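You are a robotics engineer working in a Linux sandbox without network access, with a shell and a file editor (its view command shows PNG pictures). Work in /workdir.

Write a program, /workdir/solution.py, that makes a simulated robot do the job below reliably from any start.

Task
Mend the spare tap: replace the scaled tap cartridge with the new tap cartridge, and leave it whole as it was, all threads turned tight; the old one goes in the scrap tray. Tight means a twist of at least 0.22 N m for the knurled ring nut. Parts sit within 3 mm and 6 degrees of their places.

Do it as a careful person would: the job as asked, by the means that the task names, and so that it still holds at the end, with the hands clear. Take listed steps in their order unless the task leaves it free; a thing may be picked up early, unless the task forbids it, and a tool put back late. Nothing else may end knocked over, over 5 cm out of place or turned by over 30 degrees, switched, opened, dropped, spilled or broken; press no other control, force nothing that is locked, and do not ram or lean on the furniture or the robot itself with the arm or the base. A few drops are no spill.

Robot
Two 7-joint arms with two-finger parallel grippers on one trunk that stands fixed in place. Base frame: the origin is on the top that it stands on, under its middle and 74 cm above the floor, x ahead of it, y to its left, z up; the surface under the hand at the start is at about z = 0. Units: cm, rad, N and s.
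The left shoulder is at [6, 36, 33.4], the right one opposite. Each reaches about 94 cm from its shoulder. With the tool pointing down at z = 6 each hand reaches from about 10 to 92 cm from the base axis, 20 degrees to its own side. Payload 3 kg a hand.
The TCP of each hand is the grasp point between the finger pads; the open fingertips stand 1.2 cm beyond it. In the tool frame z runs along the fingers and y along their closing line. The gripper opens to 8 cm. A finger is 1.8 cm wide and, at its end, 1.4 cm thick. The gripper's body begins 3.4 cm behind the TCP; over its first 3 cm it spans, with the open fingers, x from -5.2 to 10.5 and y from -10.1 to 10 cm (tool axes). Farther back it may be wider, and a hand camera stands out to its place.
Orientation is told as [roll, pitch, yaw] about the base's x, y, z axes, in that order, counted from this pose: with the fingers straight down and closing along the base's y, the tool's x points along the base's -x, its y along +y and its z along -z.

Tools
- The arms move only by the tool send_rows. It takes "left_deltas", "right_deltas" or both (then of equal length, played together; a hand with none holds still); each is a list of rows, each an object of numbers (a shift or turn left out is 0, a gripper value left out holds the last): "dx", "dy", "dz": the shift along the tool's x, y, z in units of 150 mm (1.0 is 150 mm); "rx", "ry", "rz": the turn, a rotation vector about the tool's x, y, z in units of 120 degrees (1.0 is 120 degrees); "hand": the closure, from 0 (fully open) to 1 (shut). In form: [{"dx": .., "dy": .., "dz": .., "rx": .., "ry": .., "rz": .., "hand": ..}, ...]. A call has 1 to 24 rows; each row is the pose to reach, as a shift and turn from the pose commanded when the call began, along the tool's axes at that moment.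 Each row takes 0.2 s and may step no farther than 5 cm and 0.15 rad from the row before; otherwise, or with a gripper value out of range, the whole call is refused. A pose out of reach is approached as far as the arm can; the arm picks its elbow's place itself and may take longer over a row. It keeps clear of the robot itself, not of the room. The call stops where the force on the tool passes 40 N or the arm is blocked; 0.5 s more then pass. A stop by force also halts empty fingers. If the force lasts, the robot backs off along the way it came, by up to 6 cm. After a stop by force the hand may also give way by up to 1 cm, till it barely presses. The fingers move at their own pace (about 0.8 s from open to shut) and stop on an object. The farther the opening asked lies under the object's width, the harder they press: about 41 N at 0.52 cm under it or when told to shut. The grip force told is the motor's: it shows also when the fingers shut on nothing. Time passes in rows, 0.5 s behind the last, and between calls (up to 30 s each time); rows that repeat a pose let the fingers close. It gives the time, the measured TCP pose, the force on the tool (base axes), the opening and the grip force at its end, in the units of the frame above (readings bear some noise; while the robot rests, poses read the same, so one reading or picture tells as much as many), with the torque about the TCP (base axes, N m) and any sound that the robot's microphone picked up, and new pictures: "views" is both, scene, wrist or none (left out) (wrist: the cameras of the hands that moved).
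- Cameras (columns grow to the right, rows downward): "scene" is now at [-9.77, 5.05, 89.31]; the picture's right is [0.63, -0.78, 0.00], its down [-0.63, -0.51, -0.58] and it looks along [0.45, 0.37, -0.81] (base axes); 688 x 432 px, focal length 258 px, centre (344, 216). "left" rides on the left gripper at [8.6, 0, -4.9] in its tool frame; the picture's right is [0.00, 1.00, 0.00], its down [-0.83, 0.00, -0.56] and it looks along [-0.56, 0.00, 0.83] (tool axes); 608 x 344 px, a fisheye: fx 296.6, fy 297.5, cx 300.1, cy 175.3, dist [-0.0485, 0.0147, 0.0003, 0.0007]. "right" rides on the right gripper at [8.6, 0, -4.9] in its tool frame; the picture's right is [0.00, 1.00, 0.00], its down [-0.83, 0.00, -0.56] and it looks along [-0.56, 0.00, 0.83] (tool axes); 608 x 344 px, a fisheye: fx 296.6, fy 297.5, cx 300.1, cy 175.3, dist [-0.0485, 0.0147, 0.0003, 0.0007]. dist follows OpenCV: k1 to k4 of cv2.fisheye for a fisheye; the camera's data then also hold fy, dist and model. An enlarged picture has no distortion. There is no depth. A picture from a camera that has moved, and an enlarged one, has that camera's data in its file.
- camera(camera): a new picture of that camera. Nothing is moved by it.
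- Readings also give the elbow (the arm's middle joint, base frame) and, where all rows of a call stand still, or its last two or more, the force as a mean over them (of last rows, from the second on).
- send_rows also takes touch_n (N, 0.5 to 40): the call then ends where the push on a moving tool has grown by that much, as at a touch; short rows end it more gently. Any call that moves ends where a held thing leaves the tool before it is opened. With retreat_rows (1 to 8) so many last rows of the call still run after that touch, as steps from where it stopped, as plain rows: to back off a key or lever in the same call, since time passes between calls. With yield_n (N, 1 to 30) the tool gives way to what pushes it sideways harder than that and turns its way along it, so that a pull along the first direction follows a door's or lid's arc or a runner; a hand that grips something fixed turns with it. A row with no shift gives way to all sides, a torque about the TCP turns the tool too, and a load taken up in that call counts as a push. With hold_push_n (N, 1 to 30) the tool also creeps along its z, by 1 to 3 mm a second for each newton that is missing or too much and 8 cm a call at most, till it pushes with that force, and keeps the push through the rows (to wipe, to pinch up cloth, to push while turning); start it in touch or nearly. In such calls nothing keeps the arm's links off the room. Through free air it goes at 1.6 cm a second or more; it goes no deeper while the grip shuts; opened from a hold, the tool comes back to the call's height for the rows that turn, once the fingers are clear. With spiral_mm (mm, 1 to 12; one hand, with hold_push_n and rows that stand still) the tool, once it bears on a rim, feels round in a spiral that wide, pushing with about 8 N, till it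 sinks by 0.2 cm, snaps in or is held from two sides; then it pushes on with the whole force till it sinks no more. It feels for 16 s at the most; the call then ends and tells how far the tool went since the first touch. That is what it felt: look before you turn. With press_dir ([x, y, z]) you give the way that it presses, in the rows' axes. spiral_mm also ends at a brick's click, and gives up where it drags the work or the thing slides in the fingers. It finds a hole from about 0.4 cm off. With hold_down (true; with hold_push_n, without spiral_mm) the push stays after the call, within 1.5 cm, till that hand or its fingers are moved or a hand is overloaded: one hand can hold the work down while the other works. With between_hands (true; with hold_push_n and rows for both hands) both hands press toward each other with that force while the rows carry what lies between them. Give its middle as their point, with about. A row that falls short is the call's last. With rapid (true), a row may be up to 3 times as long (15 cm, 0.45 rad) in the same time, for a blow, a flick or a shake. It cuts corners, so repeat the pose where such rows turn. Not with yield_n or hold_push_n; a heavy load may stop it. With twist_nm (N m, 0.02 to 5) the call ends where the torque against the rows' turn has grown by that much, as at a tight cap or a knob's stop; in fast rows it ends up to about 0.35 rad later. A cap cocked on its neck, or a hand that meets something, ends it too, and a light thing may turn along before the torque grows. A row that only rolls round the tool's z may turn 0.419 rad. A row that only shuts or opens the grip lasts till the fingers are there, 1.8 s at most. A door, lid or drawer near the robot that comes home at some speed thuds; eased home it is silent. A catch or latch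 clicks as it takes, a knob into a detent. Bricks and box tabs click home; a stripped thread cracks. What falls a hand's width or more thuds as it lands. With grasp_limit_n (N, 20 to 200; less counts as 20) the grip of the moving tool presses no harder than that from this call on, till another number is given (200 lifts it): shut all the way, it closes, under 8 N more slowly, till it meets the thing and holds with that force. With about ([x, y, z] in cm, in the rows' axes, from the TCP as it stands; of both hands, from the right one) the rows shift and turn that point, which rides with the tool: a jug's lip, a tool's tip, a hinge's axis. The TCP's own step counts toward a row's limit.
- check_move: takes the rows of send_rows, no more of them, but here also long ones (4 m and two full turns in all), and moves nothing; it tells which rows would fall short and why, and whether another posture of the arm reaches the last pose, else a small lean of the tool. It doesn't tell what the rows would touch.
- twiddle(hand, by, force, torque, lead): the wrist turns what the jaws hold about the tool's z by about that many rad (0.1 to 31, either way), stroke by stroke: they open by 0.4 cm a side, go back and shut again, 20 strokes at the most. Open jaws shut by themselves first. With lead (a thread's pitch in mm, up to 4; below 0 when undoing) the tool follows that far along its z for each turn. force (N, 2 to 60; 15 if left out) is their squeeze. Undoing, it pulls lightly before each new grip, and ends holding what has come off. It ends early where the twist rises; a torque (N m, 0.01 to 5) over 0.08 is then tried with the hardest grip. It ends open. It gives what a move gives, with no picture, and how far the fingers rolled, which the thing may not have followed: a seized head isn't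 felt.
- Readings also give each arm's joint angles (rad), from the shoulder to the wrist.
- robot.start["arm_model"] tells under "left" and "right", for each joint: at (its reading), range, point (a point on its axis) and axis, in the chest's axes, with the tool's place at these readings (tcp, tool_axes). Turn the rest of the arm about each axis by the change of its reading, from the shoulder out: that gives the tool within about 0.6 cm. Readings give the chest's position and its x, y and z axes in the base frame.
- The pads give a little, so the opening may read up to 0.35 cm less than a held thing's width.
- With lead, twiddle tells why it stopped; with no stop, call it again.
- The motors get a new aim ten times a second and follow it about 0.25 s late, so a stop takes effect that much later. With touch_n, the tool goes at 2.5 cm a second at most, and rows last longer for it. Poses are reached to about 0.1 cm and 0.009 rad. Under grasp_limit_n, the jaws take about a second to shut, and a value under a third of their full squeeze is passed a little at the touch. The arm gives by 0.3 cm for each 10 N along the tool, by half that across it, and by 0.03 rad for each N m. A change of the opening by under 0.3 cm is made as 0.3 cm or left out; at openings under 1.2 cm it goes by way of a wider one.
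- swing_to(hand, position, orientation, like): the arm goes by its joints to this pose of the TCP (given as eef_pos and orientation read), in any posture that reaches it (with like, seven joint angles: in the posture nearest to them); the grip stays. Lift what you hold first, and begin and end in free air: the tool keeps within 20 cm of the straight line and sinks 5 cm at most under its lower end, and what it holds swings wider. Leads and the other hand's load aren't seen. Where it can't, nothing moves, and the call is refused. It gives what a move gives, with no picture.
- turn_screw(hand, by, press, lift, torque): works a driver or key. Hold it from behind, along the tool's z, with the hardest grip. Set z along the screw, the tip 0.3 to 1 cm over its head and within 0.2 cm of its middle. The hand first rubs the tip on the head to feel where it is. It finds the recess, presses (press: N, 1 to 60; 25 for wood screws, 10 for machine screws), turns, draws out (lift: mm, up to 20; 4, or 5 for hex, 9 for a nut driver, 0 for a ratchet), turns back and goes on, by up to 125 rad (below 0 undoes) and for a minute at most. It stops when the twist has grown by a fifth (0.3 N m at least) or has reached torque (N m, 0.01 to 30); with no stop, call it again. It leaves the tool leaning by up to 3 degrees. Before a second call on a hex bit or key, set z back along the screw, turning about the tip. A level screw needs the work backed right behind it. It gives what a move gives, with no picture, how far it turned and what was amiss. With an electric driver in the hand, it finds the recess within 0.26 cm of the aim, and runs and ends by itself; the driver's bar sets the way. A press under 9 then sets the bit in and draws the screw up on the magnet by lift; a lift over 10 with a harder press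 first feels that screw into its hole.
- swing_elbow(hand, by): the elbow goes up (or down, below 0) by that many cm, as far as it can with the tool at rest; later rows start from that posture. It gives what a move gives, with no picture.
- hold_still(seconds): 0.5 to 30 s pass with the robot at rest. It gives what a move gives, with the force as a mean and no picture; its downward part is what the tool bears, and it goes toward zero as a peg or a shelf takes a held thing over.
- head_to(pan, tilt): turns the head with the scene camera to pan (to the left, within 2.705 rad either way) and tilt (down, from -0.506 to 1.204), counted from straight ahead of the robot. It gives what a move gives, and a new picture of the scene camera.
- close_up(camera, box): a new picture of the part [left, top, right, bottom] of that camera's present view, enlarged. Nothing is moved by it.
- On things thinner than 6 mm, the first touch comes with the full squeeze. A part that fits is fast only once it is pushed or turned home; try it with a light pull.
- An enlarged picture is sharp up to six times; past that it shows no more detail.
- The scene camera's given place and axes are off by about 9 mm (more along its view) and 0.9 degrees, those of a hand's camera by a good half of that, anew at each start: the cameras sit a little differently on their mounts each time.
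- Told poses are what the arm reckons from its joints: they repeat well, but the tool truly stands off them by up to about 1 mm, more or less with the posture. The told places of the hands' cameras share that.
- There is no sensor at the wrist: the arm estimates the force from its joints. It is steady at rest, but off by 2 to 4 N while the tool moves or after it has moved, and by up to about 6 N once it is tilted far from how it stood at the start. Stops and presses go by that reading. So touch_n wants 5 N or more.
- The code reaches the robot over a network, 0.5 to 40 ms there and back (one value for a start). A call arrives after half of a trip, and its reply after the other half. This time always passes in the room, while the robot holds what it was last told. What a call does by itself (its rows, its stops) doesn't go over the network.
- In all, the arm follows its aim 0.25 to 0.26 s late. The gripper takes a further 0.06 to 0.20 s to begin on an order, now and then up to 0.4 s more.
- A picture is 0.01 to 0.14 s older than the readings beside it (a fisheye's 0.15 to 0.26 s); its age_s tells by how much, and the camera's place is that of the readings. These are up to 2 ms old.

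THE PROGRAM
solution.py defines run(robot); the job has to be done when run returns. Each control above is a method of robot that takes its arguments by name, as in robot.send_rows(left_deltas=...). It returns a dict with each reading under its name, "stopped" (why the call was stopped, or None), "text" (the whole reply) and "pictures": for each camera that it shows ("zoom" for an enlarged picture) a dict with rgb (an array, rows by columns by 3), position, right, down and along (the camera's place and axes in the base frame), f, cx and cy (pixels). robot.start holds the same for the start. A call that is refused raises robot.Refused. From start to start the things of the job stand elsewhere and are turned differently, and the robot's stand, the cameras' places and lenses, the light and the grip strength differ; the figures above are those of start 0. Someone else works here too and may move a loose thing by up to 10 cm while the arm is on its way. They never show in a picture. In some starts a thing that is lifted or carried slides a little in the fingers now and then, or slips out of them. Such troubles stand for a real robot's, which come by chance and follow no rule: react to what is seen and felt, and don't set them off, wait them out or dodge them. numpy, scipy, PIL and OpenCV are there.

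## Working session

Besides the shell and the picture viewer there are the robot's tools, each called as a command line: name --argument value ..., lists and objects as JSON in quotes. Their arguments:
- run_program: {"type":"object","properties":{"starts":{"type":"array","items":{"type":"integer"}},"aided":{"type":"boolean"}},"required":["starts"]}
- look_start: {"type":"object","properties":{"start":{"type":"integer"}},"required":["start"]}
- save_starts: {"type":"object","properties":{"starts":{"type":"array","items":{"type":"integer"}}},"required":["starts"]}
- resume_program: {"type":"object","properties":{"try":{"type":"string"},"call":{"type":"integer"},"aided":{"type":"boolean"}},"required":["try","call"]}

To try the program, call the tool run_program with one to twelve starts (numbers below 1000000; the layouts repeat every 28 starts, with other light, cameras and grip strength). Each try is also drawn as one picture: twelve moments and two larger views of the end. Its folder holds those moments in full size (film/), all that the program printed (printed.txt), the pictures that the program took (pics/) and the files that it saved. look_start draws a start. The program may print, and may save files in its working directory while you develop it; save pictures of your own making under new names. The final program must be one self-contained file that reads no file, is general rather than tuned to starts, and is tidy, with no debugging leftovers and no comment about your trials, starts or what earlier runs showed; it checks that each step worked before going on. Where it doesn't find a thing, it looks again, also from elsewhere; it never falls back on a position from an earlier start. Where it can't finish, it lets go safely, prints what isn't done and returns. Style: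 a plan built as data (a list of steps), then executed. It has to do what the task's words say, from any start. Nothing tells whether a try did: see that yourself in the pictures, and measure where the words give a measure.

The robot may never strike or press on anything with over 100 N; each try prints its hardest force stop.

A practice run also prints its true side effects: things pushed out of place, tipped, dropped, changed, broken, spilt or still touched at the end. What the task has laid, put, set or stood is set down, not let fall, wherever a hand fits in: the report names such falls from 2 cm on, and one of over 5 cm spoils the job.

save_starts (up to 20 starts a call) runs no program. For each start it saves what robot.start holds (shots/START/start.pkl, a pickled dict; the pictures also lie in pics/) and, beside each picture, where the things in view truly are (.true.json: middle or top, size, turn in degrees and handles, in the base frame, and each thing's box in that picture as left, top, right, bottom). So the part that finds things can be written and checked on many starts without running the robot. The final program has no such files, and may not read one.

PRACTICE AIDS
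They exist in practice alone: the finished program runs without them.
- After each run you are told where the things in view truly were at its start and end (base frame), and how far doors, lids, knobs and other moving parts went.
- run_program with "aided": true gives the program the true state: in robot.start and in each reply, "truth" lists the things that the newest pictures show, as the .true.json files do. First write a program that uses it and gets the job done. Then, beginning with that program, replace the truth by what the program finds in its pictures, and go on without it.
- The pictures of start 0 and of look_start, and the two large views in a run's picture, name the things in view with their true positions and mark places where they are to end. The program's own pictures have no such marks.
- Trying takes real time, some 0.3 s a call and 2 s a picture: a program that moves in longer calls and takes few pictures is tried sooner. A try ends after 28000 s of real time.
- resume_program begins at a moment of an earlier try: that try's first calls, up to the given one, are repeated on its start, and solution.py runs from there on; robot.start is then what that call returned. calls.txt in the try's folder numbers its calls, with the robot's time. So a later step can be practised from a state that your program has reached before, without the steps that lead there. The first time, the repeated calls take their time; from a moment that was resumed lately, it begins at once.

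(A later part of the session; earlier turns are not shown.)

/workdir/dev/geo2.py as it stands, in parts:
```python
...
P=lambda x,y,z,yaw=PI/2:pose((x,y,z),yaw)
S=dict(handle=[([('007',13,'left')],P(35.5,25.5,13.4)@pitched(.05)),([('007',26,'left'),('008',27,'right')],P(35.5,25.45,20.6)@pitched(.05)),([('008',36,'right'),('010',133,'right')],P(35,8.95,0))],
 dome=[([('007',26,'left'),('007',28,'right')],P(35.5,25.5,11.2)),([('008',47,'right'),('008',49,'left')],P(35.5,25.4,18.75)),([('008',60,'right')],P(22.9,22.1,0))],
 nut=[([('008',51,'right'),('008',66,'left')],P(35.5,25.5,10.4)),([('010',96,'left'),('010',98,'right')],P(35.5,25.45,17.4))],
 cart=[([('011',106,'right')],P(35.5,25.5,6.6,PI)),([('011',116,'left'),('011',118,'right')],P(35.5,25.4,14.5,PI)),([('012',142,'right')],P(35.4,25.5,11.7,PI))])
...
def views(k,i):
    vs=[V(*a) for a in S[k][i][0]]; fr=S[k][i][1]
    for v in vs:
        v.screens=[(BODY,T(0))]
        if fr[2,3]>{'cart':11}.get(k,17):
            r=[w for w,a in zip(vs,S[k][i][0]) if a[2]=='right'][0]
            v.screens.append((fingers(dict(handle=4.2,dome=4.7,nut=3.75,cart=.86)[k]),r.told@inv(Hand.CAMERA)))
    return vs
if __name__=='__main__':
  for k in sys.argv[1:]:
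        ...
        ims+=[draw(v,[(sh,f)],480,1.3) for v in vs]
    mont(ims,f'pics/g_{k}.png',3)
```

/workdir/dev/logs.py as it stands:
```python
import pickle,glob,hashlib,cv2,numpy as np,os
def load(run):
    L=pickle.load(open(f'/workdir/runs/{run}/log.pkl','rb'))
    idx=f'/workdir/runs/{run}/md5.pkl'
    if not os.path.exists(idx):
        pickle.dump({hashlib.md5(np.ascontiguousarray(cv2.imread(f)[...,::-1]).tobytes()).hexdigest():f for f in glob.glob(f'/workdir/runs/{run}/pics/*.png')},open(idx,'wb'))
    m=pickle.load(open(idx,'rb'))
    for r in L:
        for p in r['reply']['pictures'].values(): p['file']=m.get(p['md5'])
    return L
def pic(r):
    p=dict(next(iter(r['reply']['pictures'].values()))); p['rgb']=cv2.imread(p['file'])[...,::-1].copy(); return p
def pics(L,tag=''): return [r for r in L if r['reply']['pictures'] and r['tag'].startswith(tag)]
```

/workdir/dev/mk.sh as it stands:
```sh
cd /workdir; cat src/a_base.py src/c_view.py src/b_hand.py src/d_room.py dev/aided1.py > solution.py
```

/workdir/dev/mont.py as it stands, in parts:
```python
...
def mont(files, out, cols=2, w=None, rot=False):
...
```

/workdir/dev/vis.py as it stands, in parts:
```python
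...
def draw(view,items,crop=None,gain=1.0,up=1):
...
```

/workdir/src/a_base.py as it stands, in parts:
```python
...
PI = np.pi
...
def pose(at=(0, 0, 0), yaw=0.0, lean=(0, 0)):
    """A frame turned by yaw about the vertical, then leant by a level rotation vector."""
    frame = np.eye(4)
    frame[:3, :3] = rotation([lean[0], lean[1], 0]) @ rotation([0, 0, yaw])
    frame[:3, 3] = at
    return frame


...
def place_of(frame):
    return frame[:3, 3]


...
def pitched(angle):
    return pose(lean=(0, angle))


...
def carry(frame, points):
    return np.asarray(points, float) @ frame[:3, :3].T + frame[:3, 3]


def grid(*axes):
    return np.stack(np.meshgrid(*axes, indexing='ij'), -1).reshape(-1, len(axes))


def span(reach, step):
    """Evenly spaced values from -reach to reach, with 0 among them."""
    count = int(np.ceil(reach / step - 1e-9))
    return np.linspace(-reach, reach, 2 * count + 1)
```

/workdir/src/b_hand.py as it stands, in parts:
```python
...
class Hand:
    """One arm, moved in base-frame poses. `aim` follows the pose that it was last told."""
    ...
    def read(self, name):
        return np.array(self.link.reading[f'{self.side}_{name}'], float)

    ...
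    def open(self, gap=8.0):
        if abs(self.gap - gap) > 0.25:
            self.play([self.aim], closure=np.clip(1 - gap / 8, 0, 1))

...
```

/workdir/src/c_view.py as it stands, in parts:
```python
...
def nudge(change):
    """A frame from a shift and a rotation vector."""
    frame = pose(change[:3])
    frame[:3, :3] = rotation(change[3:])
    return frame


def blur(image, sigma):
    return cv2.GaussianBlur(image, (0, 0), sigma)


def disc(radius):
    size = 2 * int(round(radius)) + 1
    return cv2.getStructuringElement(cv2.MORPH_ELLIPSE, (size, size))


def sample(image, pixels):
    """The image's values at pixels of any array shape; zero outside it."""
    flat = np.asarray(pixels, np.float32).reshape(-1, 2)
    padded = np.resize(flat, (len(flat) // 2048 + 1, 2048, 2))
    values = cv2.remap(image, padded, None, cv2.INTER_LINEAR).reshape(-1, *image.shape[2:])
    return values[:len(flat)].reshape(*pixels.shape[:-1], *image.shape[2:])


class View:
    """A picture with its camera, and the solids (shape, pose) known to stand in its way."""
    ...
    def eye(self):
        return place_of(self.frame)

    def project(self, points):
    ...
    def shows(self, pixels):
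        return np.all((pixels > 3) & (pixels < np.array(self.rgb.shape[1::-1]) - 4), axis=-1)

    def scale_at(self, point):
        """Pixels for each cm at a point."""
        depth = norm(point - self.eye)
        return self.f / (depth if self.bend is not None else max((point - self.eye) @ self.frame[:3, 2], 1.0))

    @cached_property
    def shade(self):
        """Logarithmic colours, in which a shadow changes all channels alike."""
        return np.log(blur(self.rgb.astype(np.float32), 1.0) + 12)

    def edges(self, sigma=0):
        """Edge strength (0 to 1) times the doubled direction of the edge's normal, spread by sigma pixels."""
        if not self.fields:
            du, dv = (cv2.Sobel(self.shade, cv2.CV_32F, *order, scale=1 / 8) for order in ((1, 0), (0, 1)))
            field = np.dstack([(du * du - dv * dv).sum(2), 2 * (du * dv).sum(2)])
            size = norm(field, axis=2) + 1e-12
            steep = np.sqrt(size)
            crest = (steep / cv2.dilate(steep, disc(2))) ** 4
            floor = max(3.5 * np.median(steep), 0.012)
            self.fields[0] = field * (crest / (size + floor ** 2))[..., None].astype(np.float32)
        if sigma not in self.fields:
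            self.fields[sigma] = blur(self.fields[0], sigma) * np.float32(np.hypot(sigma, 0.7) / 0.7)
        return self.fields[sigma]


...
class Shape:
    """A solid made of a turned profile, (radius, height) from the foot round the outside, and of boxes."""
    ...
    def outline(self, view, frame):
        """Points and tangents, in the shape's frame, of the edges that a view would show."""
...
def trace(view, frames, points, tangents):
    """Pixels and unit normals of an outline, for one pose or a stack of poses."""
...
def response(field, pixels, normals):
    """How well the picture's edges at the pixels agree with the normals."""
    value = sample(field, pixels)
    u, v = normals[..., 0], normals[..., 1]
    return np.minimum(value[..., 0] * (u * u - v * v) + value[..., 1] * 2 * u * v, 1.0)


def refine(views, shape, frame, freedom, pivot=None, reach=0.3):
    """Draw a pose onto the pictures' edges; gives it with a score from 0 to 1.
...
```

View /workdir/pics/g_handle.png

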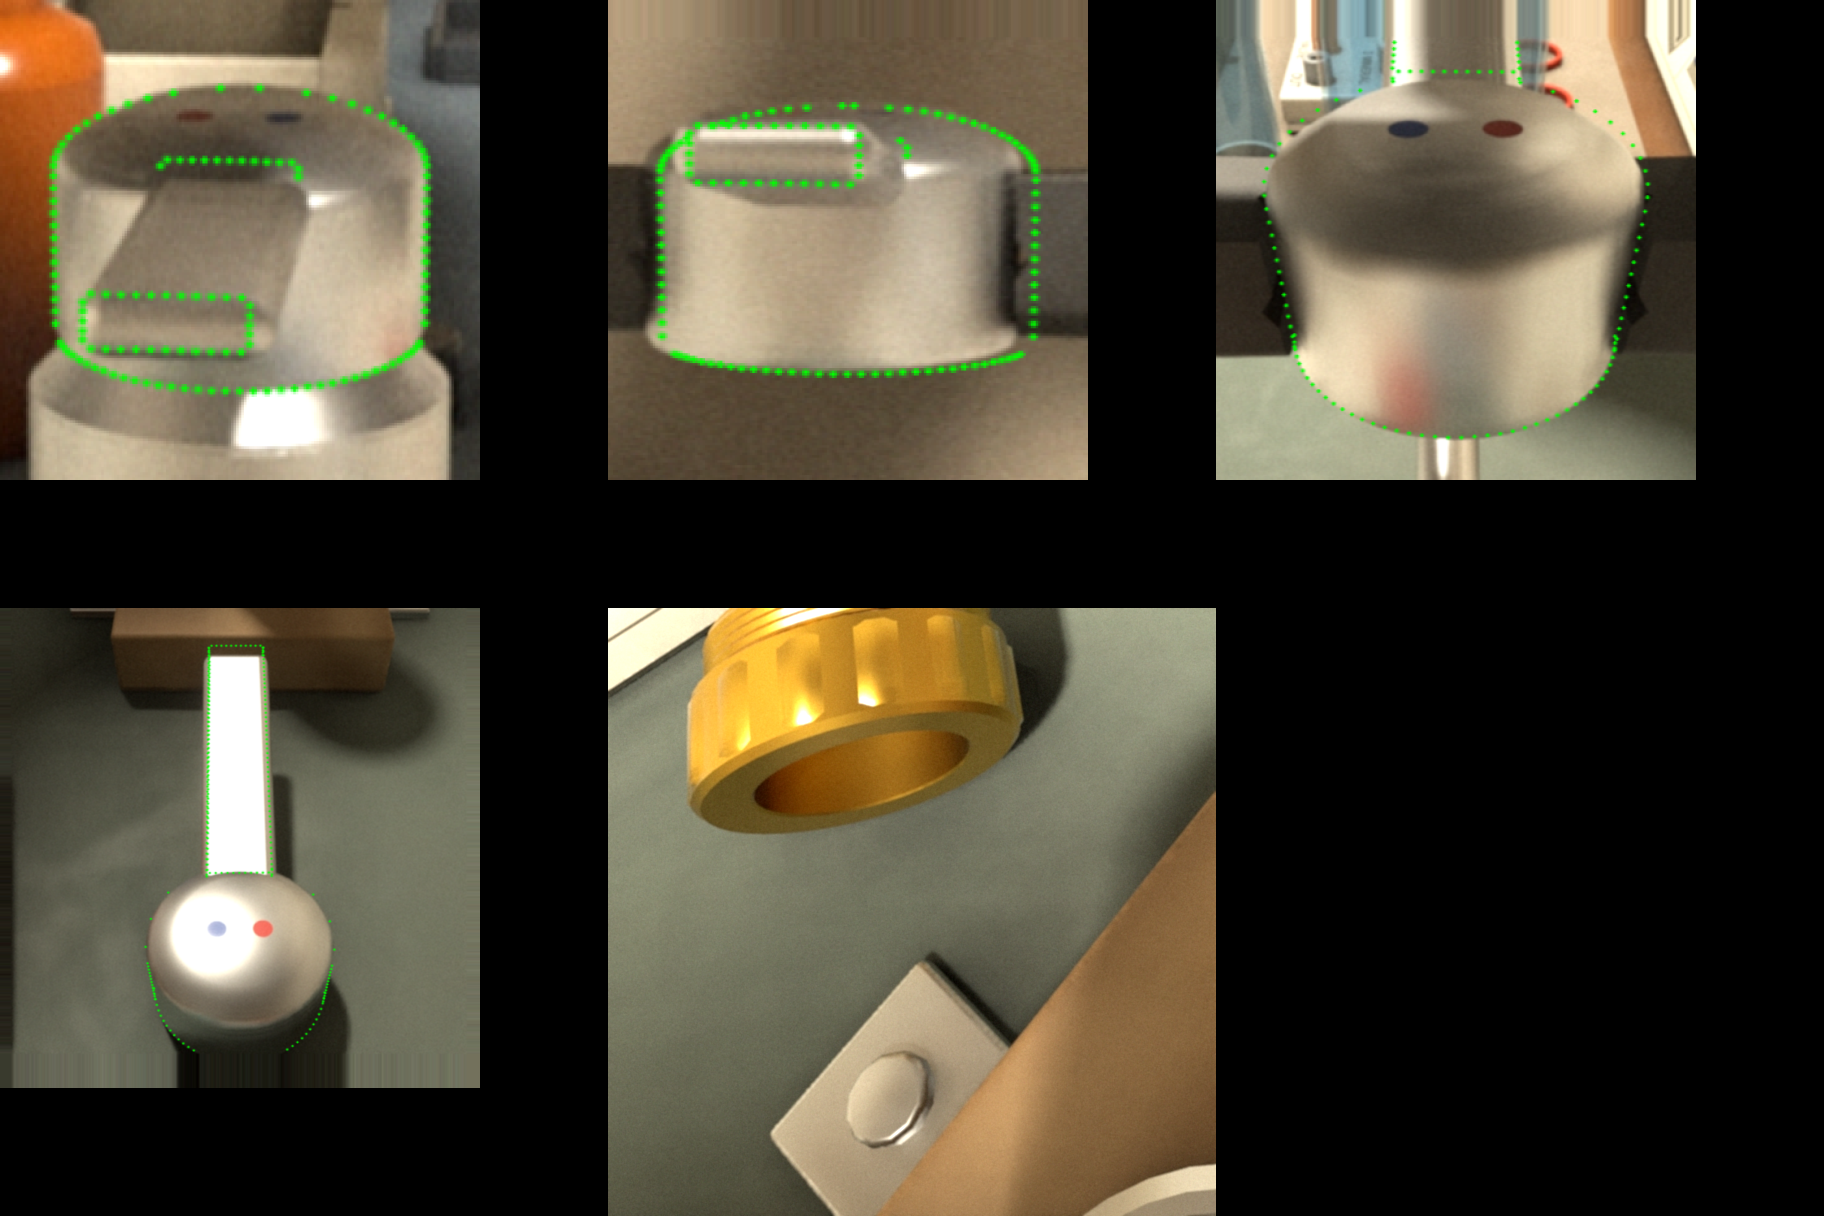

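View /workdir/pics/g_dome.png

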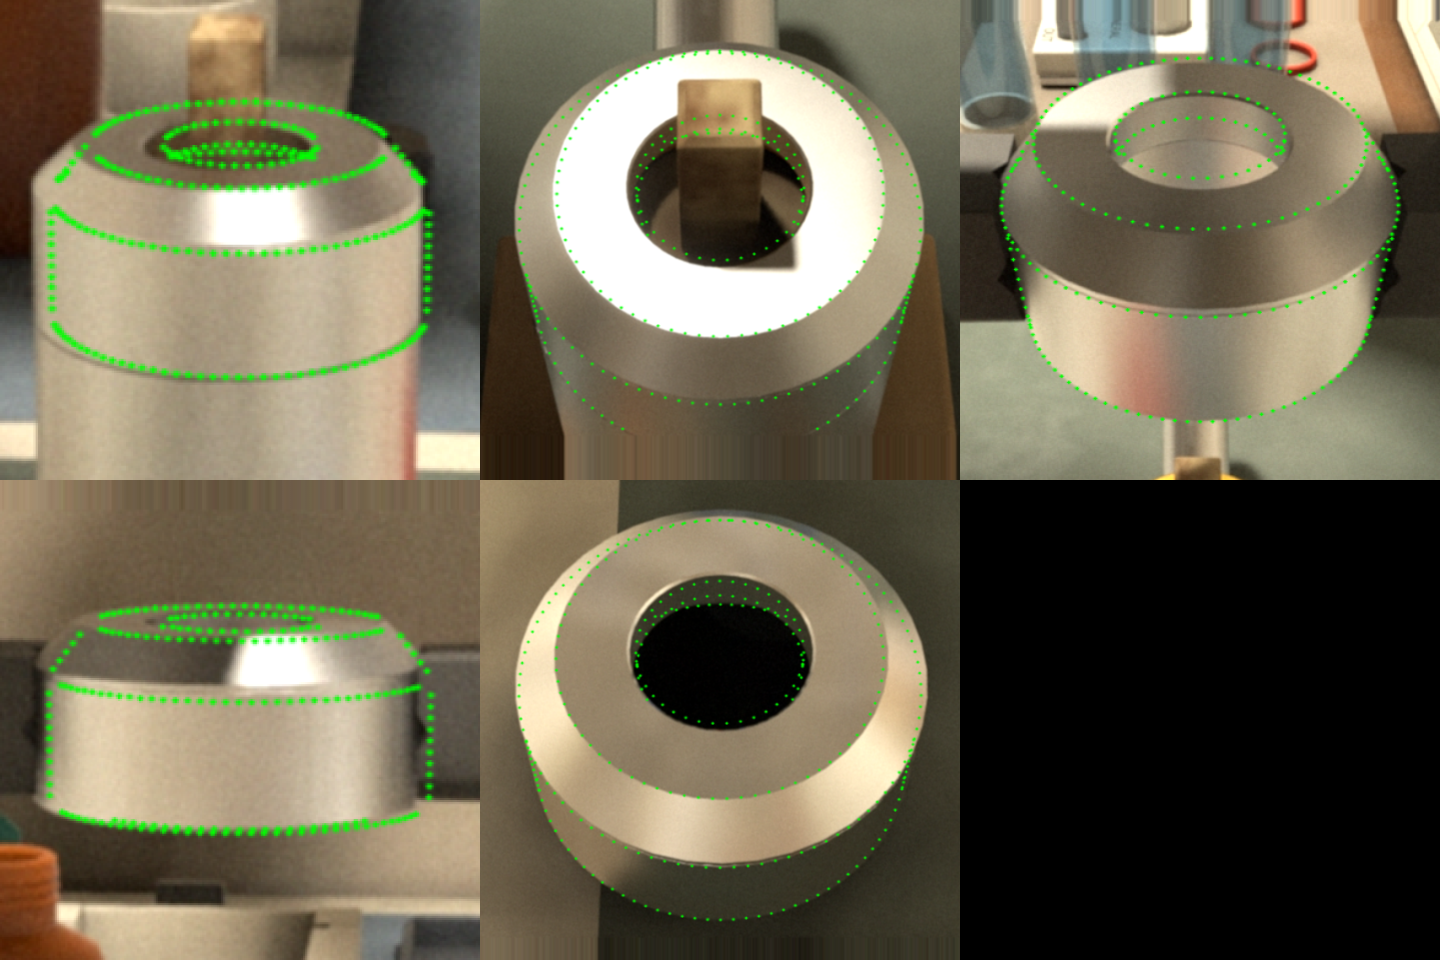

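View /workdir/pics/g_cart.png

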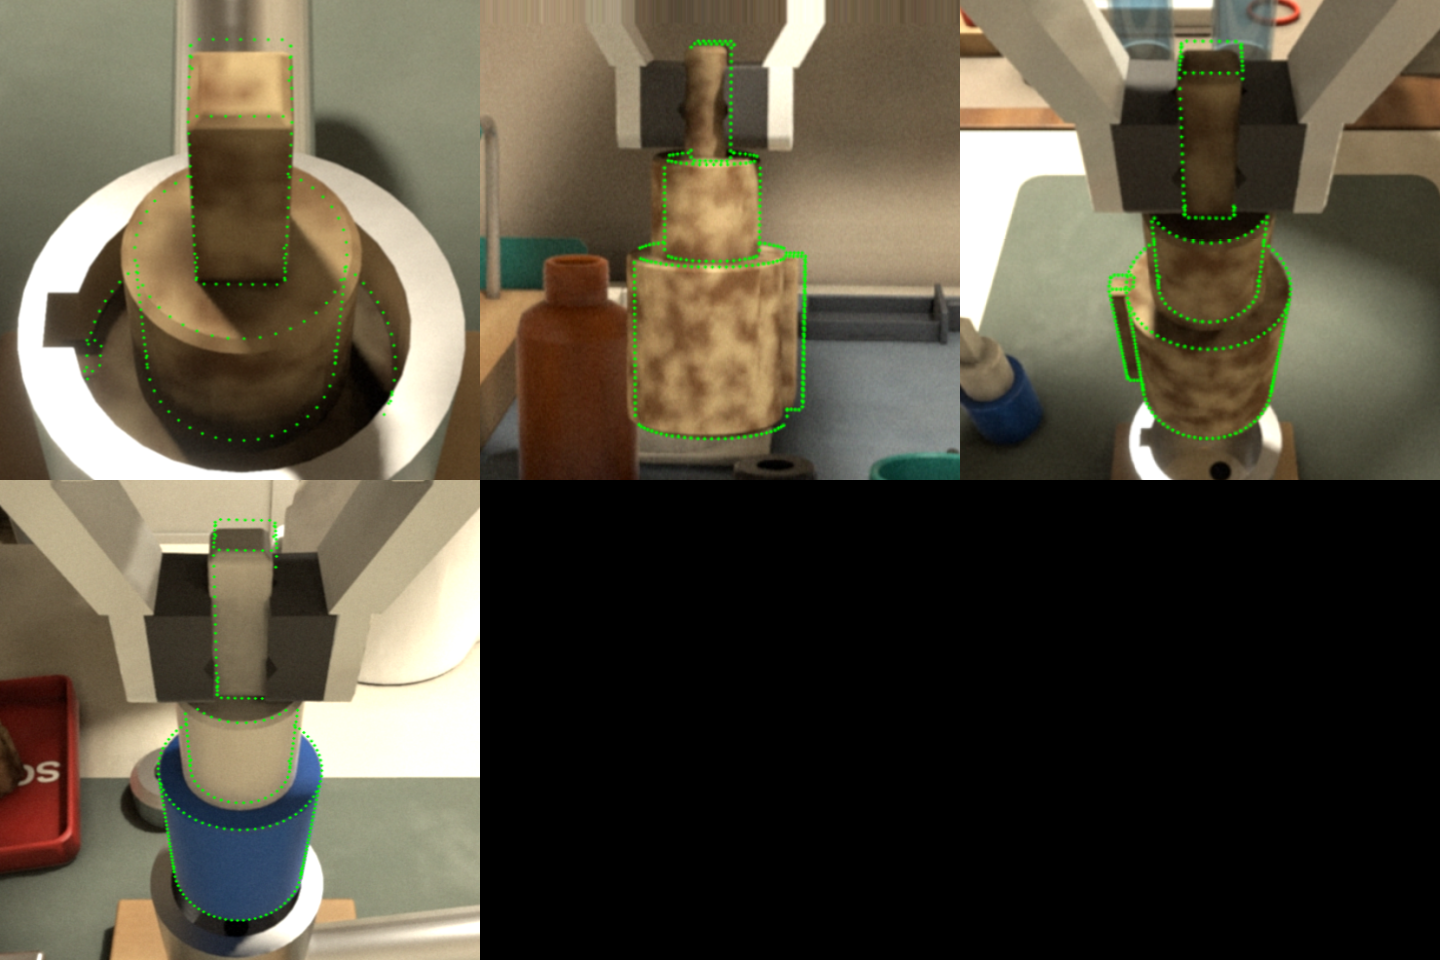

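View /workdir/pics/g_nut.png

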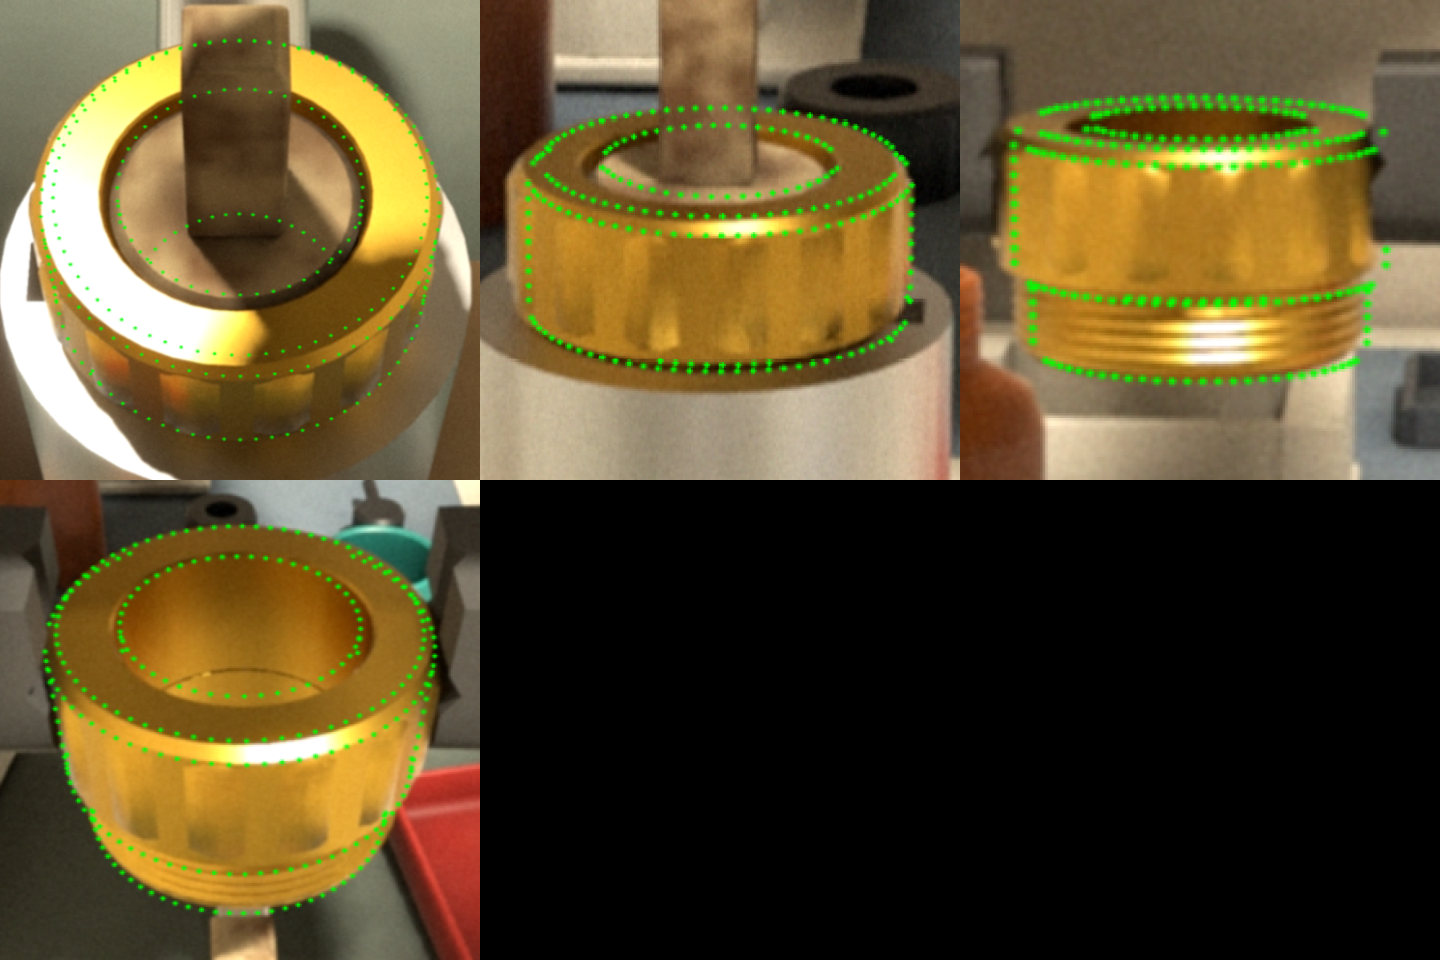

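```bash
cd /workdir && cat > dev/geo3.py <<'E'
from geo2 import *
def cap2(r,z0,top,p,n=24):
    a=np.linspace(0,PI/2,n); return [(r*max(np.cos(t),0)**p[0],z0+(top-z0)*np.sin(t)**p[1]) for t in a]
def handle(g): return Shape([(0,0),(2.1,0)]+cap2(2.1,g[0],2.6,g[1:3]),[(pose((g[3]-3.5,0,g[4]),0,(0,g[5])),(3.5,g[6],g[7]))])
def dome(g): return Shape([(2.1,0),(2.35,0),(2.35,g[0]),(g[1],g[2]),(g[3],g[2]),(g[3],g[4]),(1.7,g[4]),(2.1,1.45)])
def nut(g): return Shape([(g[5],0),(g[0],0),(g[0],g[1]),(g[2],g[1]),(g[2],g[3]),(g[4],g[6]),(g[5],g[6])])
def cart(g): return Shape([(0,0),(g[0],0),(g[0],g[1]),(g[2],g[1]),(g[2],g[3]-g[10]),(g[2]-g[10],g[3]),(0,g[3])],[(pose((0,0,(g[3]+g[4])/2)),(g[5],g[5],(g[4]-g[3])/2)),(pose((g[6]-0.25,0,(g[8]+g[9])/2)),(0.25,g[7],(g[9]-g[8])/2))])
F=dict(handle=handle,dome=dome,nut=nut,cart=cart)
G=dict(handle=[1.8,1,1,8.6,2.5,-0.15,0.85,0.28],dome=[1.65,1.85,2.22,1.03,1.9],nut=[1.7,0.8,1.88,2.15,1.75,1.22,2.3],cart=[1.73,3.8,1.18,5.9,8.3,0.43,2.07,0.2,0.3,3.8,0.1])
if __name__=='__main__':
  for k in sys.argv[1:]:
    g=np.array(G[k],float); items=[]
    for i,(_,fr) in enumerate(S[k]):
        for v in views(k,i):
            if len(F[k](g).outline(v,fr)[0])>30: items.append([v,fr])
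    if k=='handle':
        for sd,r,c in L:
            v=View(c,M[sd]); items.append([v,P(35.5,25.45,13.45)@pitched(.05)])
    for it,sg in enumerate((3,3,2,1.5,1.5)):
        sh=F[k](g)
        for e in items: e[1]=refine([e[0]],sh,e[1],(.1,.1,.05 if e[1][2,3] else 0,0,.005 if k=='handle' and e[1][2,3] else 0,.02),reach=0.15)[0]
        def sc(g):
            sh=F[k](g); return np.mean([np.mean(response(v.edges(sg),*trace(v,f,*sh.outline(v,f)))) for v,f in items])
        for j in range(len(g)):
            d=np.linspace(-1,1,7)*(0.09 if it<2 else 0.04)*(0.15 if k=='handle' and j==5 else 2 if k=='handle' and j<4 else 1)
            s=[sc(g+x*np.eye(len(g))[j]) for x in d]; g[j]+=d[np.argmax(s)]
        print(k,g,round(max(s),3))
    mont([draw(v,[(F[k](g),f)],400,1.3) for v,f in items[:12]],f'pics/g_{k}.png',4)
E
python3 dev/geo3.py handle & python3 dev/geo3.py dome nut cart; wait
```

```text
handle [ 1.98   1.     0.82   8.42   2.47  -0.164  0.82   0.25 ] 0.61
handle [ 1.92   1.18   0.82   8.42   2.47  -0.168  0.82   0.25 ] 0.656
handle [ 1.92   1.18   0.82   8.34   2.457 -0.168  0.82   0.25 ] 0.593
handle [ 1.893  1.1    0.82   8.34   2.457 -0.166  0.82   0.25 ] 0.547
handle [ 1.893  1.1    0.82   8.34   2.457 -0.166  0.82   0.25 ] 0.553
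dome [1.71 1.88 2.22 1.03 1.81] 0.538
dome [1.74 1.88 2.22 1.03 1.72] 0.6
dome [1.74  1.88  2.233 1.03  1.68 ] 0.554
dome [1.753 1.867 2.233 1.03  1.667] 0.509
dome [1.753 1.867 2.233 1.03  1.667] 0.515
nut [1.73 0.83 1.85 2.18 1.78 1.22 2.3 ] 0.516
nut [1.67 0.83 1.85 2.18 1.81 1.22 2.3 ] 0.544
nut [1.67  0.83  1.85  2.18  1.823 1.26  2.287] 0.493
nut [1.67  0.83  1.837 2.18  1.823 1.273 2.287] 0.473
nut [1.67  0.83  1.85  2.193 1.823 1.273 2.287] 0.49
cart [1.7  3.77 1.18 5.99 8.27 0.46 2.04 0.2  0.33 3.71 0.07] 0.569
cart [1.7  3.77 1.18 6.02 8.27 0.46 2.04 0.2  0.42 3.71 0.07] 0.6
cart [1.713 3.77  1.193 6.02  8.297 0.447 2.04  0.213 0.38  3.737 0.097] 0.547
cart [1.713 3.797 1.193 6.007 8.297 0.447 2.04  0.213 0.38  3.75  0.11 ] 0.5
cart [1.713 3.797 1.193 6.007 8.297 0.447 2.04  0.213 0.38  3.75  0.11 ] 0.501
```

```bash
cd /workdir && cat > src/e_parts.py <<'E'
# ---------------------------------------------------------------- the parts

def box(at, half, pitch=0.0):
    return pose(at) @ pitched(pitch), half


HUB_CAP = [(2.1 * np.cos(a) ** 1.1, 1.9 + 0.7 * np.sin(a) ** 0.82) for a in np.linspace(0, PI / 2, 24)]
HANDLE_SHAPE = Shape([(0, 0), (2.1, 0)] + HUB_CAP, [box((5.0, 0, 2.48), (3.5, 0.82, 0.25), -0.166)])
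DOME_SHAPE = Shape([(2.1, 0), (2.35, 0), (2.35, 1.75), (1.87, 2.23), (1.03, 2.23), (1.03, 1.7), (2.1, 1.7)])
NUT_SHAPE = Shape([(1.26, 0), (1.67, 0), (1.67, 0.83), (1.86, 0.83), (1.86, 2.19), (1.78, 2.3), (1.26, 2.3)])
CARTRIDGE_SHAPE = Shape([(0, 0), (1.72, 0), (1.72, 3.8), (1.2, 3.8), (1.2, 5.9), (1.1, 6.0), (0, 6.0)],
                        [box((0, 0, 7.15), (0.45, 0.45, 1.15)), box((1.8, 0, 2.07), (0.25, 0.21, 1.68))])
DOT_SHAPE = Shape([(0, -0.001), (0.2, -0.001), (0.2, 0), (0, 0)], step=0.04)
DOTS = np.array([(0, -0.5, 2.6), (0, 0.5, 2.6)])        # the red and the blue dot on the handle


def finger_shape(gap):
    return Shape(boxes=[box((0, side * (gap / 2 + out), z), half) for side in (1, -1) for out, z, half in
                        ((0.7, -0.15, (0.9, 0.7, 1.05)), (1.8, 1.5, (1.05, 0.8, 0.6)), (2.6, 2.9, (1.05, 0.9, 0.8)))],
                 step=0.6)


E
cat > src/f_find.py <<'E'
# ---------------------------------------------------------------- finding things

class Plan:
    """A square level patch, sampled in cells: what a picture shows there."""

    def __init__(self, centre, reach, cell):
        self.ticks = span(reach, cell)
        self.cell = self.ticks[1] - self.ticks[0]
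        self.points = (grid(self.ticks, self.ticks, [0]) + centre).reshape(len(self.ticks), -1, 3)

    def of(self, view, image):
        return sample(image, view.project(self.points))

    def peaks(self, values, apart, count):
        """The highest local maxima, as (value, point)."""
        top = np.argwhere((values >= cv2.dilate(values, disc(apart / self.cell))) & (values > 0))
        top = sorted(map(tuple, top), key=lambda cell: -values[cell])[:count]
        return [(values[cell], self.points[cell]) for cell in top]


def find_dots(view, centre, reach):
    """Likely places of the handle's red and blue dot on a level patch: (strength, red, blue), best first."""
    plan = Plan(centre, reach, float(np.clip(0.7 / view.scale_at(centre), 0.04, 0.08)))
    red, green, blue = np.moveaxis(plan.of(view, view.shade), 2, 0)
    spots = []
    for tint in (red - (green + blue) / 2, blue - red):
        tint = blur(tint, 0.07 / plan.cell)
        round_about = cv2.dilate(tint, disc(0.45 / plan.cell) - np.pad(*ring_hole(0.45 / plan.cell, 0.33 / plan.cell)))
        spots.append(plan.peaks(tint - round_about - 0.02, 0.4, 40))
    pairs = [(np.sqrt(a * b), one, other) for a, one in spots[0] for b, other in spots[1]
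             if abs(norm(one - other) - 1) < 0.2]
    return sorted(pairs, key=lambda pair: -pair[0])


def ring_hole(outer, inner):
    return disc(inner), int(round(outer)) - int(round(inner))


def pose_from_dots(red, blue):
    across = blue - red
    return pose((red + blue) / 2 - [0, 0, DOTS[0, 2]], np.arctan2(-across[0], across[1]))


def solve_mount(sightings, points):
    """The camera's offset from its told place, from level points seen in several views.

    sightings: (view, pixels of the points); points: a first guess, with the right heights.
    Gives the offset, the points and the misfit in cm.
    """
    def unpack(values):
        return nudge(values[:6]), np.c_[values[6:].reshape(-1, 2), points[:, 2]]

    def misses(values):
        mount, places = unpack(values)
        errors = [values[:6] / [0.6, 0.6, 0.9, 0.009, 0.009, 0.009]]
        for view, pixels in sightings:
            view.frame = view.told @ mount
            errors.append((view.project(places) - pixels).ravel() / view.scale_at(places[0]) / 0.012)
        return np.concatenate(errors)

    best = least_squares(misses, np.r_[np.zeros(6), points[:, :2].ravel()]).x
    return (*unpack(best), 0.012 * np.sqrt(np.mean(misses(best)[6:] ** 2)))


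E
cat > dev/t_dots.py <<'E'
from vis import *
for f in ('e_parts','f_find'): exec(compile(open(f'/workdir/src/{f}.py').read(),f,'exec'))
import time
def tapof(L): return np.array([t for r in L for t in r['reply'].get('truth') or [] if t['name']=='dome cover'][0]['centre'])*[1,1,0]
def calib(L,verbose=False):
    T=tapof(L)+[0,0,16]; S=[]
    for r in pics(L,'calibrate')[:5]:
        v=View(pic(r)); d=find_dots(v,T,3)
        if not d: print('  none'); continue
        fits=[refine([v],DOT_SHAPE,pose(p),(.1,.1,0,0,0,0),reach=0.05) for p in d[0][1:]]
        if verbose: print('   ',[round(x[0],2) for x in d[:2]],[round(f[1],2) for f in fits],end='')
        S.append((v,v.project(np.array([place_of(f[0]) for f in fits]))))
    return solve_mount(S,np.array([T+[.5,0,0],T-[.5,0,0]]))
if __name__=='__main__':
  for s in (31,33,38,42,45,55):
    L=load(f'019_start{s}'); T=tapof(L)+[0,0,16]
    for r in pics(L,'survey')[1:]:
        v=View(pic(r)); t=time.time(); d=find_dots(v,np.array([v.eye[0],v.eye[1],16]),34)
        print(s,[(round(float(a),2),((p+q)/2-T)[:2].round(1).tolist()) for a,p,q in d[:3]],round(time.time()-t,2))
    m,p,e=calib(L,True); print('\n  ',place_of(m),p.mean(0)-T,p[0]-p[1],round(e,4))
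E
python3 dev/t_dots.py
```

```text
31 [(0.09, [-0.1, 0.8]), (0.04, [-9.7, -14.8]), (0.02, [-13.2, -17.0])] 0.14
31 [(0.13, [-0.5, 0.3]), (0.02, [5.3, -31.3]), (0.01, [-13.1, -9.3])] 0.09
31 [(0.26, [0.0, 0.0]), (0.12, [5.3, -32.4]), (0.02, [-9.0, -21.0])] 0.07
    [np.float32(1.02), np.float32(0.0)] [np.float64(0.5), np.float64(0.45)]    [np.float32(1.03), np.float32(0.01)] [np.float64(0.36), np.float64(0.35)]    [np.float32(1.03), np.float32(0.01)] [np.float64(0.34), np.float64(0.34)]    [np.float32(0.67)] [np.float64(0.47), np.float64(0.43)]    [np.float32(0.72), np.float32(0.02)] [np.float64(0.41), np.float64(0.39)]
   [0.558 0.296 1.286] [-0.034  0.291  0.   ] [0.991 0.009 0.   ] 0.0164
33 [(0.06, [5.5, -35.6]), (0.05, [-14.0, -16.2]), (0.05, [4.1, -34.5])] 0.07
33 [(0.1, [0.1, 0.6]), (0.03, [17.1, -42.8]), (0.02, [-4.4, -26.3])] 0.08
33 [(0.12, [0.0, 0.6]), (0.04, [3.7, -30.6]), (0.01, [-15.3, -7.9])] 0.07
    [np.float32(0.89), np.float32(0.02)] [np.float64(0.65), np.float64(0.61)]    [np.float32(0.81), np.float32(0.01)] [np.float64(0.64), np.float64(0.6)]    [np.float32(1.01), np.float32(0.02)] [np.float64(0.6), np.float64(0.6)]    [np.float32(1.03)] [np.float64(0.64), np.float64(0.62)]    [np.float32(1.03), np.float32(0.02)] [np.float64(0.65), np.float64(0.63)]
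   [-0.164 -0.051 -0.283] [-0.006  0.177  0.   ] [ 0.996 -0.005  0.   ] 0.0046
38 [(0.07, [0.2, -0.6]), (0.05, [-10.3, -9.7]), (0.03, [0.2, -13.1])] 0.07
38 [(0.08, [0.3, -0.5]), (0.08, [-7.6, -5.8]), (0.08, [0.1, -13.1])] 0.08
38 [(0.2, [0.2, -0.6]), (0.14, [5.1, -32.5]), (0.09, [5.5, -32.3])] 0.08
    [np.float32(1.05), np.float32(0.01)] [np.float64(0.61), np.float64(0.58)]    [np.float32(1.13), np.float32(0.04)] [np.float64(0.55), np.float64(0.48)]    [np.float32(1.1)] [np.float64(0.51), np.float64(0.5)]    [np.float32(0.63)] [np.float64(0.58), np.float64(0.49)]    [np.float32(0.68), np.float32(0.02)] [np.float64(0.56), np.float64(0.56)]
   [ 0.238 -0.472  0.167] [-0.035 -0.007  0.   ] [1.    0.001 0.   ] 0.0063
42 [(0.04, [0.3, 0.7]), (0.01, [-6.9, 8.0]), (0.0, [12.1, -13.9])] 0.08
42 [(0.07, [0.2, 0.5]), (0.06, [6.9, -32.2]), (0.06, [17.1, -19.3])] 0.08
42 [(0.21, [0.4, 0.3]), (0.15, [5.5, -32.3]), (0.12, [5.9, -32.2])] 0.08
    [np.float32(1.0)] [np.float64(0.53), np.float64(0.48)]    [np.float32(1.08), np.float32(0.03)] [np.float64(0.39), np.float64(0.37)]    [np.float32(1.08)] [np.float64(0.39), np.float64(0.39)]    [np.float32(0.57)] [np.float64(0.53), np.float64(0.47)]    [np.float32(0.6), np.float32(0.01)] [np.float64(0.45), np.float64(0.44)]
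   [-0.199 -0.326  0.705] [0.057 0.057 0.   ] [ 1.013 -0.003  0.   ] 0.0221
45 [(0.06, [5.6, -36.1]), (0.05, [-9.4, -14.6]), (0.05, [-6.6, -17.8])] 0.08
45 [(0.14, [-0.4, 1.5]), (0.04, [6.9, -34.6]), (0.03, [-6.7, -25.0])] 0.08
45 [(0.15, [0.1, 1.0]), (0.02, [-11.8, -11.8]), (0.02, [-3.5, -14.1])] 0.08
    [np.float32(0.88)] [np.float64(0.5), np.float64(0.41)]    [np.float32(0.75), np.float32(0.02)] [np.float64(0.36), np.float64(0.33)]    [np.float32(0.92), np.float32(0.05)] [np.float64(0.32), np.float64(0.32)]    [np.float32(0.98)] [np.float64(0.46), np.float64(0.45)]    [np.float32(0.96)] [np.float64(0.37), np.float64(0.38)]
   [-0.21  -0.022  1.384] [0.029 0.062 0.   ] [ 0.989 -0.025  0.   ] 0.0176
55 [(0.04, [6.1, -34.5]), (0.01, [-7.0, -26.3]), (0.01, [5.4, -32.6])] 0.1
55 [(0.07, [7.5, -32.4]), (0.05, [-0.2, 0.5]), (0.01, [18.9, -30.7])] 0.08
55 [(0.13, [6.0, -31.3]), (0.13, [-0.1, 0.5]), (0.11, [5.6, -31.5])] 0.08
    [np.float32(0.9)] [np.float64(0.63), np.float64(0.59)]    [np.float32(0.9), np.float32(0.02)] [np.float64(0.6), np.float64(0.54)]    [np.float32(1.14)] [np.float64(0.57), np.float64(0.56)]    [np.float32(0.93)] [np.float64(0.6), np.float64(0.57)]    [np.float32(0.89), np.float32(0.01)] [np.float64(0.61), np.float64(0.59)]
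   [-0.495 -0.046  0.207] [-0.057  0.024  0.   ] [1.004 0.    0.   ] 0.0048
```

```bash
cd /workdir && python3 - <<'E'
s=open('src/f_find.py').read()
a=s.index('def find_dots'); b=s.index('def pose_from_dots')
s=s[:a]+'''def find_dots(view, centre, reach):
    """Where the handle's red and blue dot lie on a level patch, or None."""
    plan = Plan(centre, reach, 0.03)
    red, green, blue = np.moveaxis(plan.of(view, view.shade), 2, 0)
    ring = disc(15) - np.pad(disc(12), 3)
    spots = []
    for tint in (red - green, blue - red):
        tint = blur(tint, 1.0)
        spots.append([])
        for strength, point in plan.peaks(blur(tint, 2.0) - cv2.dilate(tint, ring) - 0.05, 0.4, 8):
            off = norm(plan.points - point, axis=2)
            edge = (np.median(tint[off < 0.13]) + np.median(tint[(off > 0.35) & (off < 0.45)])) / 2
            spots[-1].append((strength, plan.points[(off < 0.4) & (tint > edge)].mean(0)))
    pairs = [(a * b, one, other) for a, one in spots[0] for b, other in spots[1] if abs(norm(one - other) - 1) < 0.2]
    best = max(pairs, key=lambda pair: pair[0], default=(0,))
    return np.array(best[1:]) if best[0] > 0.02 else None


'''+s[b:]
s+='''class Relief:
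    """Heights of all that stands on the table, from the agreement of several views."""

    def __init__(self, views, centre):
        plan = self.plan = Plan(centre, 40, 0.25)
        self.points = plan.points
        layers, best = [], np.zeros(plan.points.shape[:2], np.float32)
        self.height = np.zeros_like(best)
        wide = Plan(centre, 75, 0.25)
        for view in views:
            grey = view.shade.mean(2)
            layers.append(np.dstack([wide.of(view, grey - blur(grey, 2.5)), wide.of(view, view.clear)]))
        for height in np.arange(0, 27, 0.4):
            cuts = []
            for view, layer in zip(views, layers):
                grow = view.eye[2] / (view.eye[2] - height)
                corner = (view.eye + (plan.points[0, 0] - view.eye) * grow - wide.points[0, 0]) / wide.cell
                warp = np.array([[grow, 0, corner[1]], [0, grow, corner[0]]])
                cuts.append(cv2.warpAffine(layer, warp, best.shape, flags=cv2.INTER_LINEAR | cv2.WARP_INVERSE_MAP))
            power = [blur(cut[..., 0] ** 2, 2.5) + 1e-4 for cut in cuts]
            agree = np.min([blur(cuts[i][..., 0] * cuts[i - 1][..., 0], 2.5) / np.sqrt(power[i] * power[i - 1])
                            * cuts[i][..., 1] for i in range(len(cuts))], 0)
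            sharp = np.mean([np.abs(cut[..., 0]) for cut in cuts], 0) > 0.02
            better = (agree > best) & sharp
            best[better], self.height[better] = agree[better], height
        self.best = best
        self.height[best < 0.7] = 0


'''
open('src/f_find.py','w').write(s)
s=open('src/e_parts.py').read()
s=s.replace("DOT_SHAPE = Shape([(0, -0.001), (0.2, -0.001), (0.2, 0), (0, 0)], step=0.04)\n","")
open('src/e_parts.py','w').write(s)
s=open('src/c_view.py').read()
s=s.replace('''    def edges(self, sigma=0):''','''    @cached_property
    def clear(self):
        """1 where the picture shows the room, 0 at its dark rim and on the screens' boxes."""
        mask = (self.rgb.max(2) > 3).astype(np.uint8)
        mask = cv2.morphologyEx(mask, cv2.MORPH_CLOSE, disc(6))
        for shape, at in self.screens:
            for frame, _, half in shape.boxes:
                corners = self.project(carry(at @ frame, grid(*[(-size, size) for size in half])))
                cv2.fillConvexPoly(mask, cv2.convexHull(np.clip(corners, -3000, 3000).astype(np.int32)), 0)
        return cv2.erode(mask, disc(8), borderValue=0).astype(np.float32)

    def edges(self, sigma=0):''')
open('src/c_view.py','w').write(s)
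E
cat > dev/t_dots.py <<'E'
from vis import *
for f in ('e_parts','f_find'): exec(compile(open(f'/workdir/src/{f}.py').read(),f,'exec'))
import time
def tru(L,name): return [t for r in L for t in r['reply'].get('truth') or [] if t['name']==name][0]
def tapof(L): return np.array(tru(L,'dome cover')['centre'])*[1,1,0]
def calib(L):
    T=tapof(L)+[0,0,16]; S=[]
    for r in pics(L,'calibrate')[:5]:
        v=View(pic(r)); d=find_dots(v,T,3)
        if d is None: print('  none'); continue
        S.append((v,v.project(d)))
    return solve_mount(S,np.array([T+[.5,0,0],T-[.5,0,0]]))
def hv(r,m,gap=8):
    v=View(pic(r),m); v.screens=[(finger_shape(gap),v.told@inv(Hand.CAMERA))]; return v
if __name__=='__main__':
  ims=[]
  for s in (31,33,38,42,45,55):
    L=load(f'019_start{s}'); T=tapof(L)
    m,p,e=calib(L); print(place_of(m),p.mean(0)-T,p[0]-p[1],round(e,4))
    vs=[hv(r,m) for r in pics(L,'survey')[1:]]; t=time.time(); R=Relief(vs,T-[5,5,0]); print(time.time()-t)
    o=R.plan.of(vs[1],vs[1].rgb)[...,::-1].copy(); o=(o*(0.5+0.5*np.min([R.plan.of(v,v.clear) for v in vs],0))[...,None]).astype(np.uint8)
    c=cv2.applyColorMap(np.clip(R.height*255/20,0,255).astype(np.uint8),cv2.COLORMAP_JET); k=R.height>0.9; o[k]=c[k]
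    ims.append(o[::-1,::-1])
  mont(ims,'pics/m1.png',3,520)
E
python3 dev/t_dots.py
```

```text
[0.558 0.27  1.269] [-0.031  0.288 16.   ] [0.992 0.007 0.   ] 0.0038
0.36894655227661133
[-0.162 -0.06  -0.294] [-0.007  0.174 16.   ] [ 0.995 -0.003  0.   ] 0.0043
0.3650021553039551
[ 0.249 -0.506  0.125] [-0.034 -0.012 16.   ] [ 1.006 -0.001  0.   ] 0.0069
0.3724942207336426
[-0.185 -0.248  0.831] [ 0.059  0.054 16.   ] [ 1.007 -0.001  0.   ] 0.0202
0.36730384826660156
[-0.248  0.025  1.442] [ 0.032  0.062 16.   ] [ 0.999 -0.002  0.   ] 0.0151
0.3623178005218506
[-0.49  -0.046  0.205] [-0.058  0.023 16.   ] [ 1.006 -0.001  0.   ] 0.0055
0.36954569816589355
```

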